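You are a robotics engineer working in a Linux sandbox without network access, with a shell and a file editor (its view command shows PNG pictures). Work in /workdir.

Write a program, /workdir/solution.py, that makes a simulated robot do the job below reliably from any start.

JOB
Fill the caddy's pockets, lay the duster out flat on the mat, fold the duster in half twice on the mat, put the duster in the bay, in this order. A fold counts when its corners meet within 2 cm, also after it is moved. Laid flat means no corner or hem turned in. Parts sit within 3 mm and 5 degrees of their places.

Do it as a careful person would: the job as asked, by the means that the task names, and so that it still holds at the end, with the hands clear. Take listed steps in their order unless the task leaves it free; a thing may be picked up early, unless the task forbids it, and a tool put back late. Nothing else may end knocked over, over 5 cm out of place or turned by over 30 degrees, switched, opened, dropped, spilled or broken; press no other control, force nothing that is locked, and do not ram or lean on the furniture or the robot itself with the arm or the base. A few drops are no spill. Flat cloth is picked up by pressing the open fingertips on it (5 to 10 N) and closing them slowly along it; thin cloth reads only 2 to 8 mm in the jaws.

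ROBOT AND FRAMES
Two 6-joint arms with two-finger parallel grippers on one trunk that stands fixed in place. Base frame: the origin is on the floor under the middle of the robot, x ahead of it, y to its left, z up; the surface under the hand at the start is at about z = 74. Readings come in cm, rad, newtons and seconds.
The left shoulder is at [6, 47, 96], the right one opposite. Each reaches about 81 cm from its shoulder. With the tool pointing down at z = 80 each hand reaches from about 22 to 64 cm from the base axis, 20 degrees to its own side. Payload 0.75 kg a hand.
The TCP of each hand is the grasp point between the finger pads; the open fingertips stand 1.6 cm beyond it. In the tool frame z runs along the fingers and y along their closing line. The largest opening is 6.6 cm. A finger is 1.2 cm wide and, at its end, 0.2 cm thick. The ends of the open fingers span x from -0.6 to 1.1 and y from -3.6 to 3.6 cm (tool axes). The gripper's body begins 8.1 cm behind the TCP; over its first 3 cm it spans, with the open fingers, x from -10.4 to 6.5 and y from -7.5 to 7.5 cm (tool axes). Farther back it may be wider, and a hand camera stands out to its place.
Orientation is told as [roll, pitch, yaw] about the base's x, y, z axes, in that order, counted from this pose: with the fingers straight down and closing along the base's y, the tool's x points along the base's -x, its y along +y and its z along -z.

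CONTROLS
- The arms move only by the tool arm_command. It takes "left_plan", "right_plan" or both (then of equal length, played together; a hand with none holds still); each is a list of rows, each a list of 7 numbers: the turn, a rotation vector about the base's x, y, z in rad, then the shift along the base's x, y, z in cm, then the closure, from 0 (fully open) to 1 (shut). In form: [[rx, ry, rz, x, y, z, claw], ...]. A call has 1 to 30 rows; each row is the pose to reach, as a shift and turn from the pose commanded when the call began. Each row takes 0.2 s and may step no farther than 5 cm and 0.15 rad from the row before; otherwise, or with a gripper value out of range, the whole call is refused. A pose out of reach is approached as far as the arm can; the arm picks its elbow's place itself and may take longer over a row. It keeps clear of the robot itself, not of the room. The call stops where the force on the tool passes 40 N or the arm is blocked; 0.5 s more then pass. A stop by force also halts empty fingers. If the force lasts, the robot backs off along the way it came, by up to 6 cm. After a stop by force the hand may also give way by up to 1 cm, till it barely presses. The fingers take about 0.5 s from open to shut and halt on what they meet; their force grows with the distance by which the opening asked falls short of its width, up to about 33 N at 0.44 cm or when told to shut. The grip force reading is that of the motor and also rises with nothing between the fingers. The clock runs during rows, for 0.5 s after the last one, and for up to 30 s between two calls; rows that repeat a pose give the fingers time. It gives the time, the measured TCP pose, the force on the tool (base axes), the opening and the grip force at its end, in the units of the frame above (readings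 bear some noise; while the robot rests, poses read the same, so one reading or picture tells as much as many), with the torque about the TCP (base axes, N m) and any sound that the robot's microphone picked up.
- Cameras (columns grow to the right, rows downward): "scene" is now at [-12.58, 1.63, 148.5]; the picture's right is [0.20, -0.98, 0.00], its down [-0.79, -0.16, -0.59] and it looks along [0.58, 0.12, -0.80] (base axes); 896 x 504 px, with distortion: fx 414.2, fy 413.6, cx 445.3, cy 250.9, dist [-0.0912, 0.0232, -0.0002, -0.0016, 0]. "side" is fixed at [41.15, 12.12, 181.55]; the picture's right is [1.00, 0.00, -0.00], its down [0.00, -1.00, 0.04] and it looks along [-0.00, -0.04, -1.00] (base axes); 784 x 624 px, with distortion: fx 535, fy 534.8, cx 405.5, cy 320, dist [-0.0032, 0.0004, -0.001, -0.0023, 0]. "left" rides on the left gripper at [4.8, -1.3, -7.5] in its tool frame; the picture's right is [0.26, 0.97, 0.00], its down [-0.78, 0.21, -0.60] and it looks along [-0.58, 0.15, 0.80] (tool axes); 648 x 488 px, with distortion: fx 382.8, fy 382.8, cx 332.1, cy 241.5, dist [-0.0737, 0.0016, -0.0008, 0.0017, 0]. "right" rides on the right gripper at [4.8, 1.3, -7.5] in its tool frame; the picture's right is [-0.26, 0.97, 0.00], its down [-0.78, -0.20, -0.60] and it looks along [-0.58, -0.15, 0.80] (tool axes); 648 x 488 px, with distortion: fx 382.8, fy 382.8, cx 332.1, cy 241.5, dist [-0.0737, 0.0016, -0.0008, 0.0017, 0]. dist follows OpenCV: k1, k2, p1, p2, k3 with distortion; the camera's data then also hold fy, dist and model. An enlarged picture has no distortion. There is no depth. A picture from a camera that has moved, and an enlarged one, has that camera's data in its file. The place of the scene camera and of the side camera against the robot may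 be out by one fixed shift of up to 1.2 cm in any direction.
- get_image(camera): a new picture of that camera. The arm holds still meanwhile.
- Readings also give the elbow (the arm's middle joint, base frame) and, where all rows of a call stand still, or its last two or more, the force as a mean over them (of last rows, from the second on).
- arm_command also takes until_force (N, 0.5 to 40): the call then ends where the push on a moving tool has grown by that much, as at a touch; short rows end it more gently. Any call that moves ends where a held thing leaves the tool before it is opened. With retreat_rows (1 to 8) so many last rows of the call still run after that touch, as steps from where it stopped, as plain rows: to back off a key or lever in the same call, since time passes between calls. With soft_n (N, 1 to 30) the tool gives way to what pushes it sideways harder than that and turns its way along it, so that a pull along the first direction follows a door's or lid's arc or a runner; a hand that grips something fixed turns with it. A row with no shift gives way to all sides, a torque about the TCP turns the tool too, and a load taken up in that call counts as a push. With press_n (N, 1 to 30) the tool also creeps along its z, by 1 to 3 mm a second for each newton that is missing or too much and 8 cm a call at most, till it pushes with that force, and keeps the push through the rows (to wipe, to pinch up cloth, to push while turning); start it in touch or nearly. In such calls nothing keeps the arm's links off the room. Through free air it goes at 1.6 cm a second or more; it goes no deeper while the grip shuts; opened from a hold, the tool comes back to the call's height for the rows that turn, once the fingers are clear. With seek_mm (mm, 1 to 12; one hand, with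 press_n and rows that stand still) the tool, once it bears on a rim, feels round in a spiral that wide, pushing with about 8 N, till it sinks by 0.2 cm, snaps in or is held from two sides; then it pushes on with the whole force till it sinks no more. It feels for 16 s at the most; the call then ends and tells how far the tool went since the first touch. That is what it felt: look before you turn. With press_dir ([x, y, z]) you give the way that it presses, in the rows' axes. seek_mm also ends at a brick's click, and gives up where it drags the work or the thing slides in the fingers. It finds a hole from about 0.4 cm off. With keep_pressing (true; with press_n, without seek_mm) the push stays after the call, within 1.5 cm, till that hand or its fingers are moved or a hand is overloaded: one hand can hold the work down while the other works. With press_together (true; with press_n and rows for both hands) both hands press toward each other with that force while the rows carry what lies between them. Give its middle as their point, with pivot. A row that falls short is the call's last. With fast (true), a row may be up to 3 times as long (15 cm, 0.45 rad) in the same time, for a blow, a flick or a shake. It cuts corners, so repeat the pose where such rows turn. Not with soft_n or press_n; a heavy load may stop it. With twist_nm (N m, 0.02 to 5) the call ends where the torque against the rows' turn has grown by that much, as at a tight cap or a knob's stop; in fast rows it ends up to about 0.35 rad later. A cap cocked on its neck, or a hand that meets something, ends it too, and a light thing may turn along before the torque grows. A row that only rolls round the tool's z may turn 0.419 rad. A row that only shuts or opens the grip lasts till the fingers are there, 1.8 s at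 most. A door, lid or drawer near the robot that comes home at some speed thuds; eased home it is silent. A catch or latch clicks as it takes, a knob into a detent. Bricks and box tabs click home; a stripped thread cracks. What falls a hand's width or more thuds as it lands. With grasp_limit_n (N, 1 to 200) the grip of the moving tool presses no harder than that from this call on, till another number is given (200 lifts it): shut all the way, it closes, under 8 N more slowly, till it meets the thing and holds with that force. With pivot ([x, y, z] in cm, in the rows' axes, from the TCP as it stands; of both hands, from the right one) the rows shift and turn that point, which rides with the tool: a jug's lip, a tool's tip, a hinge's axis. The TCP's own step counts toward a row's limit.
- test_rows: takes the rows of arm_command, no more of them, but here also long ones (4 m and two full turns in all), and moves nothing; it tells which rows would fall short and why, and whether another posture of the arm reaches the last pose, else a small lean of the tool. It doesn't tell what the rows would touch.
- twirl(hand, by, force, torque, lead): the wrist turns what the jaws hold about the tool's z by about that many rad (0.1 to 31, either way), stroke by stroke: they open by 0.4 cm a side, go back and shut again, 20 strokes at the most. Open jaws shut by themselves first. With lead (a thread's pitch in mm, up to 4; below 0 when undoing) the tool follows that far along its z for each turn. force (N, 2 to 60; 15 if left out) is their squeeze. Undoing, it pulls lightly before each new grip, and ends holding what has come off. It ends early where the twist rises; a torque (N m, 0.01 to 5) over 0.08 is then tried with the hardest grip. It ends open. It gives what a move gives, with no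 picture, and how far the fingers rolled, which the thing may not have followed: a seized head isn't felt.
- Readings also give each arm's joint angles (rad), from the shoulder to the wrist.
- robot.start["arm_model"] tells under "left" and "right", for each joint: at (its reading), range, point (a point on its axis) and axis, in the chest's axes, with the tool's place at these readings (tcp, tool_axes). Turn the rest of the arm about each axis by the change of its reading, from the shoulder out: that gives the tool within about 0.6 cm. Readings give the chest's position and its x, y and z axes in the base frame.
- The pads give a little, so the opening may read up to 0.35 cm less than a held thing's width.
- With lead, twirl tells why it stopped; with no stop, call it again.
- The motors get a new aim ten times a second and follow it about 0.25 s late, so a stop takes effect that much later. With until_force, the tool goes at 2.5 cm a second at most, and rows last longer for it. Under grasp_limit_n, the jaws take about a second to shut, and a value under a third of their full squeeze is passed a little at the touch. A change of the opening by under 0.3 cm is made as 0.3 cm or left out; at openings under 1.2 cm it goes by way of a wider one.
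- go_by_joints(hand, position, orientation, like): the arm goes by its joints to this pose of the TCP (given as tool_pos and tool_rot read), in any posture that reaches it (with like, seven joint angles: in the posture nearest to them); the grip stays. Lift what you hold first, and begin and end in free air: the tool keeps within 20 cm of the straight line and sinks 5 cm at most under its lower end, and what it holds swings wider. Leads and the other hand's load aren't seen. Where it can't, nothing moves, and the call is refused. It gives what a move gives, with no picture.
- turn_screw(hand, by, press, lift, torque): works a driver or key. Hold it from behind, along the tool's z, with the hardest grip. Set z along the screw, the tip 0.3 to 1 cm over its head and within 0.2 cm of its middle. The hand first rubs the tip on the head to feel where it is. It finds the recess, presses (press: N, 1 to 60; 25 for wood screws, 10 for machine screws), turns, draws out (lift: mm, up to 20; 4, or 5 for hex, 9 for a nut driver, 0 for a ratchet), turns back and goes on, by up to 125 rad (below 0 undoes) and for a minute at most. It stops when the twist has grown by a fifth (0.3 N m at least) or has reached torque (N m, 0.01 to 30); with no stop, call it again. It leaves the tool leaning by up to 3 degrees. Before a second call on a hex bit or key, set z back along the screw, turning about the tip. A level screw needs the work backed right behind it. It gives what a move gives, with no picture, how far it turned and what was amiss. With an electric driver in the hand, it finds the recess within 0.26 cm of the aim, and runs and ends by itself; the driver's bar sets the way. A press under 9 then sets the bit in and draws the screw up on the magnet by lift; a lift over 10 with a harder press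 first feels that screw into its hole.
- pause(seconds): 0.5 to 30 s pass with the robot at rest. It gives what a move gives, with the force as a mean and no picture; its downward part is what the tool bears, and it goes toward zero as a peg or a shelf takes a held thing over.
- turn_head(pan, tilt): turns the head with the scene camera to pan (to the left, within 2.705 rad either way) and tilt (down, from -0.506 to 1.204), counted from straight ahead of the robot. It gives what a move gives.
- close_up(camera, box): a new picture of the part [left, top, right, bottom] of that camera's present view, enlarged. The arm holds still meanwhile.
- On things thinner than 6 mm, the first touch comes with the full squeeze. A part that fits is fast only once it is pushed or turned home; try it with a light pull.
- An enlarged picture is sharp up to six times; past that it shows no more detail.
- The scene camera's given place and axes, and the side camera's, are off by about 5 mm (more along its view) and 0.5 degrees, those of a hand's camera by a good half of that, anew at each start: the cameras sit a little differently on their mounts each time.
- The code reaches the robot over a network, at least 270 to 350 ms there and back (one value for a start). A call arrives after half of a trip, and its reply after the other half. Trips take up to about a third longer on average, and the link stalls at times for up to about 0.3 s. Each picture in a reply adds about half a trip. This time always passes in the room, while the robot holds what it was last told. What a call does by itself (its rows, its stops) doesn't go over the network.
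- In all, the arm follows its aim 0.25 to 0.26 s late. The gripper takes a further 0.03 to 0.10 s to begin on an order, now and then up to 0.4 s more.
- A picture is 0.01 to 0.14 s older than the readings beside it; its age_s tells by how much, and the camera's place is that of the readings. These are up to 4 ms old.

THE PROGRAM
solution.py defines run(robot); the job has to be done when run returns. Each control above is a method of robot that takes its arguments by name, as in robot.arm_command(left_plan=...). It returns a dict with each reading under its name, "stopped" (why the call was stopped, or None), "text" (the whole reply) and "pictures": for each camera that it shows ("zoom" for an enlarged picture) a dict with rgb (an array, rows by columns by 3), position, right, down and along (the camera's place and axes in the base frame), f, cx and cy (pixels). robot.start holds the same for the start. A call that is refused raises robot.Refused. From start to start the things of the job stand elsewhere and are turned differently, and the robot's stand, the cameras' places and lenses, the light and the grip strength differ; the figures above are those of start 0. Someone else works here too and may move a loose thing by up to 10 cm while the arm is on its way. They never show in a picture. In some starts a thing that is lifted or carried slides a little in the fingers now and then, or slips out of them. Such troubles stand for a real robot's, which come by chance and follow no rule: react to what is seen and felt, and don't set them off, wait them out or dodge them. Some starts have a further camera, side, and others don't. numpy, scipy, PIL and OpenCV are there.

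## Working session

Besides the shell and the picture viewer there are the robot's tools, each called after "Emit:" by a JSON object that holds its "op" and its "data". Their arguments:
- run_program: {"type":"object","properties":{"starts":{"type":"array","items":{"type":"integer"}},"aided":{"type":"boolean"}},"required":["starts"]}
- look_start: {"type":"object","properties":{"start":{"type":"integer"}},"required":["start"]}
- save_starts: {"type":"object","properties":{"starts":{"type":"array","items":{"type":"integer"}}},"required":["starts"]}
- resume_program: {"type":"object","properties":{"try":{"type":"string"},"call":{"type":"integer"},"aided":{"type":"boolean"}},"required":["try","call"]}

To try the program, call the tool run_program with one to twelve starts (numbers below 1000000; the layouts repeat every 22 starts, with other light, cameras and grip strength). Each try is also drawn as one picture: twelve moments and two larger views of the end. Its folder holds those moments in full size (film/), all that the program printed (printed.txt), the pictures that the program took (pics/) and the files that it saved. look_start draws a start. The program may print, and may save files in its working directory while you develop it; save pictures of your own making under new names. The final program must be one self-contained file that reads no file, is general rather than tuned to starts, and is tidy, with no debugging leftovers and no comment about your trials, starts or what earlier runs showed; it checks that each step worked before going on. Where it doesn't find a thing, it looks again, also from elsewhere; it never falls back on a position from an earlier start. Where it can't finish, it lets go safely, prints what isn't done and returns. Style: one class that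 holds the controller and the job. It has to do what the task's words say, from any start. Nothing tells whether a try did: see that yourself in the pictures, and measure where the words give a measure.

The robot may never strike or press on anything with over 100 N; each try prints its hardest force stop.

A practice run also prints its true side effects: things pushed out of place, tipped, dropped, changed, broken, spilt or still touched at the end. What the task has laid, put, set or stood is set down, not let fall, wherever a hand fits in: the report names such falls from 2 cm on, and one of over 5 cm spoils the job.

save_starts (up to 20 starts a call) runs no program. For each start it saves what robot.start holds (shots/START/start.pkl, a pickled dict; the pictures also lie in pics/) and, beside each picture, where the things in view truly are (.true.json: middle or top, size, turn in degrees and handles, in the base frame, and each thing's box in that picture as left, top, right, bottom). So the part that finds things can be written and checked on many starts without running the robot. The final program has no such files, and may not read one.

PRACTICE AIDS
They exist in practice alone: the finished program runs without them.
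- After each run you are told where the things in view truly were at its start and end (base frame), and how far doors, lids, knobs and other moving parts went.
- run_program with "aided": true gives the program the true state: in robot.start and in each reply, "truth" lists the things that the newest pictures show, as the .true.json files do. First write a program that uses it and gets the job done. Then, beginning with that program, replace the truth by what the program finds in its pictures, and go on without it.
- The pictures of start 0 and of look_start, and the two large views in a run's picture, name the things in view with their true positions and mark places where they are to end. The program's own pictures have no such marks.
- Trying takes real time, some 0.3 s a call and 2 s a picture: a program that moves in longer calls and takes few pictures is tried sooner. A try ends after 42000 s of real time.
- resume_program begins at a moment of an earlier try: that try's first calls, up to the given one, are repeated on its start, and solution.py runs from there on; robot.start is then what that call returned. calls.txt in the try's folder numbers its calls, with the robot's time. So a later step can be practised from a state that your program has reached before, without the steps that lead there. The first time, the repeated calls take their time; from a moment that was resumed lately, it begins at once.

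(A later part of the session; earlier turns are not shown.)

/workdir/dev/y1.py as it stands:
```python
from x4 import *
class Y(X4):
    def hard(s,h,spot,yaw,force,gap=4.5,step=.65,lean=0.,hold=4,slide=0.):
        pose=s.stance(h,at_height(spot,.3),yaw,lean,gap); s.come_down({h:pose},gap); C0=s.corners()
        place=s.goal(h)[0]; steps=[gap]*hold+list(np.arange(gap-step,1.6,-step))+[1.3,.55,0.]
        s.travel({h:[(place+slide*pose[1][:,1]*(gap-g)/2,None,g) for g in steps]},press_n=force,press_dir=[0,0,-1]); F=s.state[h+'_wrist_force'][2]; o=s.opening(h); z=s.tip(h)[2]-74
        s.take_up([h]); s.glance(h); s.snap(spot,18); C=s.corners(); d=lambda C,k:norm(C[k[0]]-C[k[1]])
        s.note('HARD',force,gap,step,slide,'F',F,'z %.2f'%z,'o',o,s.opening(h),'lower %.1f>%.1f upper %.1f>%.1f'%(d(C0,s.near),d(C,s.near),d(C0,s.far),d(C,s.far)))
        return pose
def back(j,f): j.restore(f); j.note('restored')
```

```bash
cd /workdir; ls; ls src dev; wc -l src/*.py; cat solution.py
```

```text
cache
dev
pics
runs
shots
solution.py
src
start0
v
dev:
__pycache__
b_044.py
build.py
byv.py
cal.pkl
cl.py
cl2.py
cl3.py
corner.py
crep.py
dbg.py
ear.py
f1tab.py
f_044.py
f_old.py
fake.py
full.py
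job.py
job_050.py
last.py
lib.py
multi.py
pa.py
pick.py
ps.py
pv.py
rep.py
sheet.py
st2.py
states.py
t1.py
t10.py
t11.py
t12.py
t13.py
t14.py
t15.py
t16.py
t17.py
t18.py
t19.py
t2.py
t20.py
t21.py
t22.py
t23.py
t24.py
t25.py
t26.py
t27.py
t28.py
t29.py
t3.py
t30.py
t31.py
t32.py
t4.py
t5.py
t6.py
t7.py
t8.py
t9.py
tipdata.py
vis0.py
x1.py
x2.py
x3.py
x4.py
y1.py

src:
a_geom.py
b_cloth.py
c_parts.py
d_ctrl.py
e_caddy.py
f_duster.py
  397 src/a_geom.py
  177 src/b_cloth.py
  322 src/c_parts.py
  202 src/d_ctrl.py
  295 src/e_caddy.py
  513 src/f_duster.py
 1906 total
import sys; sys.path.insert(0,'/workdir/dev')
from y1 import *
def body(j):
    back(j,'/workdir/runs/050_start14/s81.pkl'); sh=j.see_shape(); out=toward(sh.yaw); j.note(sh.centre,sh.size)
    for dy,dx,force,step in ((0,3.5,20,.4),(-7.3,3.5,12,.4),(7.3,3.5,12,.2),(0,-1,28,.4)):
        sh=j.see_shape(); h=L if sh.centre[1]+dy>3 else R_
        j.hard(h,sh.centre+dx*out+dy*across(out),sh.yaw,force,step=step,hold=6); j.smooth_out([h],[0,0])
    j.see_shape()
run=guarded(Y,body)
```

```bash
cd /workdir; cat src/f_duster.py
```

```text
    # ------------------------------------------------------------ handling cloth

    first_force, hem_along = 4, 3.3

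    def tip(self, hand):
        place, axes = self.pose(hand)
        return place + tip_offset(axes)

    def is_clear(self, place, axes, gap):
        """Whether the gripper keeps off the table, the robot's deck and the back of the bench."""
        points = body(place, axes, gap)
        x, height = points[:, 0], points[:, 2] - TABLE
        base = min(norm(points[:, :2] - arm.shoulder[:2]).min() for arm in self.arms.values())
        return not (np.any(height[16:] < 0.7) or np.any((x < 18.3) & (height < 9.5)) or base < 11.8
                    or np.any((x > self.mat.centre[0] + 22 + 0.3 * height) & (height < 28)))

    def stance(self, hand, spot, yaw, lean=0.0, gap=4.5, roll=0.0):
        """A pose with the fingertips at the spot, leaning as near to the given angle as can be."""
        for tried in sorted(np.arange(-0.5, 0.78, 0.06), key=lambda angle: abs(angle - lean)):
            pose = tip_pose(spot, tool_axes(yaw, tried, roll))
            if (reaches(self.arms[hand], *pose) and self.is_clear(*pose, gap)
                    and clearance(body(*pose, gap), self.blocks()) > 1.0):
                return pose
        return None

    def reaching(self, hand, spot, height, axes, ahead=(1.0, 0.0)):
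        """A pose with the fingertips at the spot. As far as need be, they tip ahead or away from the shoulder."""
        spot = at_height(spot, height)
        out = unit((spot - self.arms[hand].shoulder)[:2])
        twist = wrap(heading(out) - heading(-across(axes[:2, 1])))
        for short, (tip, tilt, share) in product(np.arange(0, 30, 1.5), WAYS_TO_REACH):
            tipped = turn(level(-tilt * across(out))) @ turn(level(-tip * across(ahead))) @ about_z(share * twist) @ axes
            pose = tip_pose(spot - level(short * out), tipped)
            if reaches(self.arms[hand], *pose) and self.is_clear(*pose, 0.0):
                return pose
        return self.goal(hand)

    def carry(self, paths, speed=14.0, **options):
        """Lead the fingertips through waypoints (spot, height, axes)."""
        return self.travel({hand: [self.reaching(hand, *point) for point in path] for hand, path in paths.items()},
                           speed=speed, **options)

    def lay_down(self, paths, speed=14.0):
        """Carry the fingertips down through waypoints, making up on the way for how high they really are."""
        for points in zip(*paths.values()):
            poses = {hand: self.reaching(hand, *point) for hand, point in zip(paths, points)}
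            self.travel({hand: [(place + (self.goal(hand)[0] - self.pose(hand)[0]) * UP, axes)]
                         for hand, (place, axes) in poses.items()}, speed=speed)

    def correct(self, poses, deeper=0.0):
        """Add what the tools lack of these poses to their command."""
        paths = {}
        for hand, (place, axes) in poses.items():
            now, goal = self.pose(hand), self.goal(hand)
            paths[hand] = [(goal[0] + place - now[0] - deeper * UP, axes @ now[1].T @ goal[1])]
        self.travel(paths, speed=6, rest=1)

    def come_down(self, poses, gap, clear=8.0):
        """Bring open fingers over these poses, and gently down into them."""
        paths = {}
        for hand, (place, axes) in poses.items():
            start = self.goal(hand)[0]
            paths[hand] = [(np.r_[start[:2], max(start[2], place[2] + clear)],), (place + clear * UP, axes, gap),
                           (place + 1.5 * UP,)]
        self.travel(paths, rest=1)
        self.correct(poses, -0.6)
        self.correct(poses)

    def gather(self, slides, **options):
        """Shut the fingers slowly along the cloth, while each hand slides as given."""
        paths = {}
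        for hand, slide in slides.items():
            place, gap = self.goal(hand)[0], self.gap[hand]
            steps = [gap] * (4 if options else 1) + list(np.arange(gap - 0.65, 1.6, -0.65)) + [1.3, 0.55, 0.0]
            paths[hand] = [(place + slide * (1 - step / gap), None, step) for step in steps]
        self.travel(paths, **options)

    def holds_cloth(self, hand):
        return self.opening(hand) > 0.08

    def take_up(self, hands):
        """Raise a pinch a little, and grip anew where the fingers have jammed short of full force."""
        low = {hand: self.pose(hand)[0] for hand in hands}
        self.travel({hand: [(self.goal(hand)[0] + 2.8 * UP,)] for hand in hands}, speed=8, rest=1)
        for hand in hands:
            self.aim[hand][0][2] = self.reading(hand)[0][2] + 0.7
        for _ in range(3):
            weak = [hand for hand in hands if self.holds_cloth(hand) and self.state[hand + "_grasp_force"] < 12]
            if not weak:
                break
            self.travel({hand: [(low[hand] + 0.3 * UP,), (), (None, None, 1.3), (None, None, 0.0), self.goal(hand)]
                         for hand in weak}, rest=1)

    def pinch(self, poses, gap=4.5, inward=None):
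        """Press the open fingertips on the cloth and pinch it up. True if every hand has it.

        Of two hands, each keeps its inner finger still, so that they don't pull against one another.
        A hand that comes up empty tries again, harder, and a little nearer to the inward point.
        """
        middle, empty = np.mean([place for place, _ in poses.values()], 0), dict(poses)
        for force in (self.first_force, 7, 9):
            self.come_down(empty, gap)
            self.gather({hand: level(axes[:, 1]) * (axes[:, 1] @ unit(level(middle - place))) * (gap / 2 - 0.1)
                         for hand, (place, axes) in empty.items()}, press_n=force, press_dir=[0, 0, -1])
            self.take_up(empty)
            empty = {hand: (place if inward is None else place + level(unit(inward - place[:2])), axes)
                     for hand, (place, axes) in empty.items() if not self.holds_cloth(hand)}
            if not empty:
                break
        return all(map(self.holds_cloth, poses))

    def straddle(self, hand, pose, gap):
        """Shut the fingers on what stands up between them, without pressing on the cloth below."""
        self.come_down({hand: pose}, gap, 5.0)
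        self.gather({hand: 0.0})
        self.take_up([hand])

    def smooth_out(self, sweeps, further=0.0):
        """Set pinches down and open the fingers along the cloth, so that it lies flat again."""
        self.correct({hand: (self.pose(hand)[0] + (TABLE + 0.15 - self.tip(hand)[2]) * UP, self.pose(hand)[1])
                      for hand in sweeps}, 0.3)
        self.travel({hand: [(self.goal(hand)[0] + level(sweep), None, 4.5)] for hand, sweep in sweeps.items()}, rows=4, rest=1)
        if further:
            self.travel({hand: [(self.goal(hand)[0] + [0, further * SIDE[hand], 0],)] for hand in sweeps}, speed=6, rest=1)
        self.park(*sweeps)

    def put_back(self, *hands):
        self.smooth_out({hand: np.zeros(2) for hand in hands})

    def let_go(self, hands, sweep):
        """Open the fingers and draw them out of a crease, tipping it over."""
        paths = {}
        for hand in hands:
            place = self.goal(hand)[0]
            paths[hand] = [(None, None, 2.0), (place + 1.3 * UP,), (place + np.r_[sweep, 1.8], None, 3.0),
                           (place + np.r_[1.2 * sweep, 7],)]
        self.travel(paths, speed=8)
        self.park(*hands)

    # ------------------------------------------------------------ opening the duster

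    def see_duster(self):
        """The duster's outline and shape from an enlarged picture, looking round for it if need be."""
        bench, region = square(self.mat.centre, [25, 62]), square(self.work_centre(False), [25, 30])
        for _ in range(3):
            duster = find_duster(self.scene(at_height(region, 0.0)), bench)
            if duster and duster.whole:
                break
            duster = find_duster(self.scene(), bench)
            if duster:
                region = square(duster.centre, 27)
        return duster

    def work_centre(self, on_mat=True):
        """The place for the open duster that both arms reach best: wholly on the mat, or anywhere near it."""
        room = np.full(2, MAT_HALF - CLOTH / 2 - 1.5) if on_mat else np.array([5.5, 14.0])
        return np.clip([43.5, 0.0], self.mat.centre - room, self.mat.centre + room)

    def pinch_near(self, hand, duster, tip, yaw, lean=0.0, within=1.5, room=0.95):
        """The best pinch at a tip of the outline, with both fingertips this far on the cloth, and its cost."""
        offsets = np.mgrid[-7:7.1:0.35, -7:7.1:0.35].reshape(2, -1).T
        middles = tip.spot + offsets[depth_in(duster.outline, tip.spot + offsets) > room + 0.3]
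        parallax = np.clip(4 * tip.rough - 0.6, 0, 1.5) * unit(tip.spot - duster.view.place[:2])
        options = []
        for change in np.linspace(-within, within, 13):
            ends = square([0, 0], [0.6, 2.1], yaw + change)
            depth = depth_in(duster.outline, middles + np.vstack([ends, ends + parallax])[:, None]).min(0)
            costs = norm(middles - tip.spot) + 6 * np.maximum(room - depth, 0)
            if len(costs):
                options.append((costs.min() + 3 * abs(change) / (1 + within), middles[costs.argmin()], yaw + change))
        for cost, middle, facing in sorted(options, key=lambda option: option[0]):
            pose = self.stance(hand, at_height(middle, 0.3), facing, lean)
            if pose:
                return Bag(pose=pose, cost=cost)
        return None

    def pinch_pair(self, duster, tips, **options):
        """Pinches for both hands at two tips, or None. They close along their line if there is room for it."""
        line = np.pi / 2 + wrap(heading(tips[LEFT].spot - tips[RIGHT].spot) - np.pi / 2)
        if abs(line - np.pi / 2) > 1.9:
            return None
        for facing, lean in ((False, 0.0), (True, 0.3), (True, 0.7)):
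            grips = {hand: self.pinch_near(hand, duster, tips[hand], line - np.pi * ((hand == LEFT) if facing else 0.5),
                                           lean, **options) for hand in SIDE}
            if all(grips.values()):
                left, right = (grip.pose for grip in grips.values())
                if cdist(body(*left, 4.5), body(*right, 4.5)).min() > 3 and (facing or norm(left[0] - right[0]) > 21):
                    return Bag(poses={LEFT: left, RIGHT: right}, facing=facing, costs=[grip.cost for grip in grips.values()])
        return None

    def hem_pinches(self, duster, shape):
        """Pinches on the near hem of a duster that is mostly open, just in from its corners, or None."""
        if duster.area < 0.76 * CLOTH ** 2 or shape.skew > 0.35 or shape.sides[1] < CLOTH - 3:
            return None
        tips = {}
        for hand, corner in ((LEFT, 1), (RIGHT, 2)):
            along = unit(shape.corners[3 - corner] - shape.corners[corner])
            axes = np.array([along, SIDE[hand] * across(along)])
            near = duster.outline[norm(duster.outline - shape.corners[corner]) < shape.blunt[corner] + 3]
            tips[hand] = Bag(spot=((near @ axes.T).min(0) + [self.hem_along, 1.1]) @ axes, rough=0.0)
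        return self.pinch_pair(duster, tips, within=0.4, room=0.3)

    def best_pair(self, duster, tips, whim):
        """The best two-handed pass that the arms can make, or None. With some whim it isn't always the same."""
        pairs = [(pair_merit(duster, a, b) + whim * self.dice.random(), a, b)
                 for a, b in permutations(tips, 2) if norm(a.spot - b.spot) > 14]
        best = None
        for merit, a, b in sorted(pairs, key=lambda pair: -pair[0])[:24]:
            hold = self.pinch_pair(duster, {LEFT: a, RIGHT: b}) if best is None or merit > best.merit else None
            if hold:
                hold.merit = merit - 0.02 * sum(max(cost - 3.5, 0) for cost in hold.costs)
                hold.way = np.sign((duster.centre - a.spot) @ across(a.spot - b.spot))
                if best is None or hold.merit > best.merit:
                    best = hold
        return best

    def best_single(self, duster, tips):
        """The tip that is most likely a corner, as a hand and its pinch."""
        for tip in sorted(tips, key=lambda tip: -tip.odds - 0.02 * norm(tip.spot - duster.centre)):
            for hand in SIDE:
                grip = self.pinch_near(hand, duster, tip, heading(tip.spot - self.arms[hand].shoulder[:2]))
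                if grip:
                    return hand, grip.pose
        return None

    def apart(self, hold, lines):
        """Waypoints for both hands at the ends of level lines (centre, height, and heading if not along y)."""
        paths, lean = {hand: [] for hand in SIDE}, float(np.interp(hold.width, [12, 22], [0.75, 0.3]))
        for (centre, height, *line), hand in product(lines, SIDE):
            line = line[0] if line else np.pi / 2
            axes = tool_axes(line - np.pi * (hand == LEFT), lean) if hold.facing else tool_axes(line - np.pi / 2)
            paths[hand].append((centre + SIDE[hand] * hold.width / 2 * toward(line), height, axes))
        return paths

    def hand_span(self):
        return float(norm(self.tip(LEFT) - self.tip(RIGHT)))

    def hang_between(self, hold, centre, height, **options):
        """Lift what both hands hold, and swing it square to the robot."""
        left, right = self.tip(LEFT)[:2], self.tip(RIGHT)[:2]
        start, twist = (left + right) / 2, wrap(heading(left - right) - np.pi / 2)
        hold.width = self.hand_span() + 0.8
        self.carry(self.apart(hold, [(start + part ** 2 * (centre - start), part * height, np.pi / 2 + twist * (1 - part ** 2))
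                                     for part in np.linspace(0.25, 1, 4)]), **options)

    def pull_taut(self, hold, centre, height):
        """Draw the hands apart till the cloth holds them back."""
        while hold.width < 42 and hold.width - self.hand_span() < 1.7 and all(map(self.holds_cloth, SIDE)):
            hold.width += 2.0
            self.carry(self.apart(hold, [(centre, height)]), rest=1)
        hold.width = self.hand_span() + 0.8

    def spread(self, duster, hold, way, on_mat):
        """Hang the duster between both hands and lay it down, moving this way along x."""
        if not self.pinch(hold.poses, 4.5 if hold.facing else 4.3, duster.centre):
            self.put_back(*SIDE)
            return
        way = np.array([way, 0])
        self.hang_between(hold, self.work_centre(False) - 8 * way, 30.0)
        self.pull_taut(hold, self.work_centre(False) - 8 * way, 30.0)
        end = self.work_centre(on_mat) + (CLOTH / 2 - (4.8 if hold.facing else 1.2)) * way
        end[1] = max(end[1], self.mat.centre[1] - 25 + hold.width / 2)
        self.laid = [end + [0, side * hold.width / 2] for side in (1, -1)]
        self.carry(self.apart(hold, [(end - 31 * way, 28.0)]), rest=3)
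        self.lay_down(self.apart(hold, [(end - 17 * way, 15.0), (end - 4.5 * way, 4.2)]))
        hold.width -= 0.0 if hold.facing else min(2.4, hold.width - 17.5)
        self.lay_down(self.apart(hold, [(end, 1.0)]))
        if hold.facing:
            self.smooth_out({hand: 2.6 * way for hand in SIDE})
        else:
            self.smooth_out({hand: 0.8 * way + [0, 2 * SIDE[hand]] for hand in SIDE}, 1.5)

    def trail(self, duster, hand, pose):
        """Hang the duster from one pinch, so that it untwists, and trail it across the bench."""
        if not self.pinch({hand: pose}, inward=duster.centre):
            self.park(hand)
            return
        start, end = self.work_centre(False) + {LEFT: [[1, -16], [-6, 22]], RIGHT: [[11, 14], [-10, -12]]}[hand]
        axes = tool_axes(heading(start - self.arms[hand].shoulder[:2]))
        self.carry({hand: [(self.tip(hand), 15.0, pose[1]), ((self.tip(hand)[:2] + start) / 2, 36.0, axes),
                           (start, 36.0, axes)]}, speed=16)
        self.lay_down({hand: [(start + part * (end - start), height, axes)
                              for part, height in ((0.5, 19.0), (0.9, 4.5), (1.0, 1.5))]})
        self.smooth_out({hand: 1.5 * unit(end - start)})
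        self.laid = [end, end]

    def bend_back(self, shape, corner):
        """Grip a corner that stands up by its faces and bend it the other way, so that it stays flat."""
        inward, options = bisector(shape, corner), []
        spot = shape.corners[corner] + 1.9 * inward
        for hand, side in product(SIDE, (1, -1)):
            yaw, shoulder = heading(side * across(inward)), self.arms[hand].shoulder[:2]
            pose, twist = self.stance(hand, at_height(spot, 0.45), yaw, gap=5.0), abs(wrap(yaw - heading(spot - shoulder)))
            if pose and twist < 2.2:
                options.append((twist + 3 * abs(pose[1][2, 0]) + 0.05 * norm(spot + 12 * inward - shoulder), hand, pose))
        if not options:
            return False
        _, hand, pose = min(options, key=itemgetter(0))
        self.straddle(hand, pose, 5.0)
        if not self.holds_cloth(hand):
            self.park(hand)
            return True
        for stroke in (((2, 6), (8, 6), (12, 2), (13, 0.7)), ((9, 5), (3, 4.5), (-0.5, 2), (-0.5, 0.8))):
            points = [(spot + reach * inward, height, pose[1]) for reach, height in stroke]
            self.carry({hand: points[:-1]}, speed=12)
            self.lay_down({hand: points[-1:]}, 6)
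        self.let_go([hand], -1.5 * inward)
        return True

    def open_further(self, duster, passes):
        """One pass toward a flat duster, chosen by how it lies and by the passes before it. Its kind.

        A corner or hem that is tucked under stays so until the duster has been turned over.
        """
        shape, kinds = duster.shape, [kind for kind, _ in passes]
        corner = standing_corner(duster, shape)
        if corner is not None and "bend" not in kinds[-1:] and self.bend_back(shape, corner):
            return "bend"
        hold = self.hem_pinches(duster, shape) if self.laid and "rough" in kinds[-9:] + ["rough"] * (len(kinds) < 9) else None
        if hold:
            trailing = cdist(shape.corners, np.linspace(*self.laid, 20)).min(1) > 15
            tucked = np.any(shape.blunt[trailing] > 1.15) and kinds[-1:] != ["turn"]
            turning = tucked or [kind for kind in kinds if kind != "bend"][-2:] == ["hem", "hem"]
            self.spread(duster, hold, 1 if turning else -1, not turning)
            return "turn" if turning else "hem"
        areas = [area for _, area in passes[-3:]]
        stuck = len(areas) == 3 and duster.area < min(areas[0] + 20, 0.7 * CLOTH ** 2) and "trail" not in kinds[-3:]
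        tips = outline_tips(duster, self.laid)
        hold = None if stuck or self.laid is None else self.best_pair(duster, tips, 0.1 * min(kinds[-3:].count("rough"), 2))
        if hold:
            self.spread(duster, hold, hold.way, False)
            return "rough"
        single = self.best_single(duster, tips)
        if single:
            self.trail(duster, *single)
        return "trail"

    def lay_flat(self):
        """Open the duster pass by pass till it lies flat on the mat. The pinches for its first fold, or None."""
        passes = []
        while self.has_time():
            duster = self.see_duster()
            if duster is None:
                return None
            poses = self.first_fold_pinches(duster.shape)
            if poses:
                return poses
            passes.append((self.open_further(duster, passes), duster.area))
        return None

    def has_time(self):
        return self.state["t"] < TIME_LIMIT

    # ------------------------------------------------------------ folding

    def is_on_mat(self, shape):
        return bool(np.abs((shape.corners - self.mat.centre) @ about_z(self.mat.yaw)[:2, :2]).max() < MAT_HALF + 0.5)

    def first_fold_pinches(self, shape):
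        """Pinches at both ends of the flat duster's middle line, or None if it doesn't lie right."""
        if not (has_shape(shape, CLOTH, CLOTH, 1.15) and self.is_on_mat(shape) and abs(shape.yaw) < 0.35):
            return None
        ends = {LEFT: shape.corners[:2].mean(0), RIGHT: shape.corners[2:].mean(0)}
        line = heading(ends[LEFT] - ends[RIGHT])
        poses = {hand: self.stance(hand, at_height(ends[hand] - 2.2 * SIDE[hand] * toward(line), 0.3),
                                   line - np.pi * (hand == LEFT), 0.3) for hand in SIDE}
        return poses if all(poses.values()) else None

    def fold_lengthwise(self, poses):
        """Hang the duster from its middle line and lay it down with the crease toward the robot."""
        if not self.pinch(poses):
            self.put_back(*SIDE)
            return
        hold, end = Bag(facing=True), np.array([max(self.mat.centre[0] - 14, 34.0), self.work_centre()[1]])
        self.hang_between(hold, end + [19, 0], 15.5, speed=10, rest=3)
        self.lay_down(self.apart(hold, [(end + [back, 0], height)
                                        for back, height in ((14, 11.5), (8, 9.5), (1.5, 4.5), (0, 3.2), (0, 1.0))]), 10)
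        self.let_go(SIDE, np.array([-3.5, 0]))
        self.laid = [end + [0, side * hold.width / 2] for side in (1, -1)]

    def lead_packet(self, hand, end, yaw, points, speed=10):
        """Lead the packet by its crease toward an end, through points (distance before it, height, roll)."""
        left = across(toward(yaw))
        self.lay_down({hand: [(end + back * left, height, tool_axes(yaw, 0.0, roll), -SIDE[hand] * left)
                              for back, height, roll in points]}, speed)

    def fold_across(self, strip, roll=0.6):
        """Fold the strip in half toward the caddy.

        A pinch takes only the upper layer, except at the crease. So a ridge is raised there first;
        it runs across both layers, and the fingers then close on it at the strip's middle.
        """
        hand, middle = LEFT if strip.centre[1] > 3 else RIGHT, strip.corners.mean(0)
        crease = strip.corners[1:3].mean(0) + 1.2 * toward(strip.yaw)
        crease = self.stance(hand, at_height(crease, 0.3), strip.yaw, gap=6.5)
        ridge = self.stance(hand, at_height(middle, 0.45), strip.yaw)
        if not (crease and ridge and self.pinch({hand: crease}, 6.5, middle)):
            self.park(hand)
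            return
        self.travel({hand: [(crease[0] + 4 * UP,), (crease[0] + 0.5 * UP,), (None, None, 2.0), (crease[0] + 6 * UP,)]}, speed=7)
        self.straddle(hand, ridge, 4.5)
        if self.opening(hand) < 0.32:
            self.put_back(hand)
            return
        end = np.maximum(self.mat.centre - [9.5, 14 if hand == LEFT else 11], [37, 0 if hand == LEFT else -30])
        roll *= hand == RIGHT
        self.carry({hand: [(middle, 11.0, ridge[1]), (end + [0, 22], 16.0, tool_axes(0.0), (0, -SIDE[hand]))]}, speed=10, rest=3)
        self.lead_packet(hand, end, 0.0, ((19, 12.5, 0.3 * roll), (7, 8.5, 0.7 * roll), (1.5, 3.4, roll), (0, 1.2, roll)))
        self.let_go([hand], np.array([0, -3.5]))
        self.laid = [end + [side * CLOTH / 4, 0] for side in (1, -1)]

    def see_shape(self):
        duster = self.see_duster()
        return duster and duster.shape

    def fold_twice(self):
        """Lay the duster flat and fold it, beginning anew where a fold goes wrong. The packet's shape, or None."""
        for poses in iter(self.lay_flat, None):
            self.fold_lengthwise(poses)
            shape = self.see_shape()
            for _ in range(3):
                if not (shape and is_strip(shape) and self.is_on_mat(shape)):
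                    break
                self.fold_across(shape)
                shape = self.see_shape()
                if shape and is_packet(shape) and self.is_on_mat(shape):
                    return shape
        return None

    # ------------------------------------------------------------ stowing

    def bay_centre(self):
        return placed(self.caddy, [BAY_MIDDLE, 0, 0])[:2]

    def scoop(self, packet, floor=0.0, along=0.0):
        """Grip all layers of the packet at its last crease: one finger slides under it as the two close."""
        inward = across(toward(packet.yaw))
        spot = packet.corners[2:].mean(0) + 1.45 * inward + (along - 0.4) * toward(packet.yaw)
        pose = self.stance(RIGHT, at_height(spot, floor + 0.25), packet.yaw, roll=0.11)
        if pose is None:
            return False
        self.come_down({RIGHT: pose}, 4.5)
        self.correct({RIGHT: pose}, 0.5)
        self.gather({RIGHT: level(2.25 * inward)})
        self.take_up([RIGHT])
        if self.opening(RIGHT) < 0.32:
            self.put_back(RIGHT)
            return False
        return True

    def lay_in_bay(self, packet, height=7.0, roll=0.6, along=0.0):
        """Lead the packet low over the bench, so that its layers keep together, and into the bay."""
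        yaw, start = heading(self.caddy[1][:, 0]), self.tip(RIGHT)[:2]
        end = self.bay_centre() - 4.3 * across(toward(yaw)) + (along - 0.4) * toward(yaw)
        self.carry({RIGHT: [(start + [0.2 * (end[0] - start[0]), -3], 4.0, tool_axes(packet.yaw, 0.0, roll / 2), (0, 1)),
                            ([end[0], max(start[1] - 14, end[1] + 25)], height - 1, tool_axes(yaw, 0.0, roll), (0, 1))]}, speed=10)
        self.lead_packet(RIGHT, end, yaw, ((20, height, roll), (height + 1, height, roll), (2.5, 4.6, roll), (0, 1.7, roll)), 9)
        self.let_go([RIGHT], -2.0 * across(toward(yaw)))

    def see_in_bay(self):
        """The duster in the bay as the hand's camera shows it, or None."""
        bay, yaw = self.bay_centre(), heading(self.caddy[1][:, 0])
        self.move(RIGHT, *self.viewpoint(RIGHT, bay), FULL_GAP, speed=22, rest=3)
        duster = find_duster(self.glance(RIGHT), square(bay + toward(yaw), BAY_HALF + 2, yaw), FLOOR + 0.4)
        self.park(RIGHT)
        return duster

    def is_stowed(self):
        """Whether the folded duster lies within the bay."""
        duster = self.see_in_bay()
        if duster is None:
            return False
        over = np.abs((duster.outline - self.bay_centre()) @ self.caddy[1][:2, :2]) - BAY_HALF
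        return over.max() < 0.5 and is_packet(duster.shape)

    def stow(self, shape):
        """Put the packet in the bay, taking it up again while it stays folded. True once it lies there."""
        for _ in range(4):
            if self.locate_caddy() and self.scoop(shape):
                self.lay_in_bay(shape)
                if self.is_stowed():
                    return True
            shape = self.see_shape()
            if not (shape and is_packet(shape)):
                break
        return False

    # ------------------------------------------------------------ the whole job

    def prepare(self):
        """Level the scene camera and calibrate both arms on the mat."""
        self.park(LEFT, RIGHT)
        if not self.find_table():
            return False
        for hand in (RIGHT, LEFT):
            calibrated = self.calibrate(hand)
            self.park(hand)
            if not calibrated:
                return False
        return True

    def work(self):
        """Do the steps in their order, and tell what is left undone."""
        if not self.prepare():
            return ["all of the job: the mat wasn't seen well enough"]
        undone_steps = [] if self.fill_caddy() else ["filling the caddy's pockets"]
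        if self.caddy is None:
            return ["all of the job: the caddy wasn't found"]
        for packet in iter(self.fold_twice, None):
            if self.stow(packet):
                return undone_steps
        return undone_steps + ["laying the duster flat, folding it and putting it in the bay"]
```

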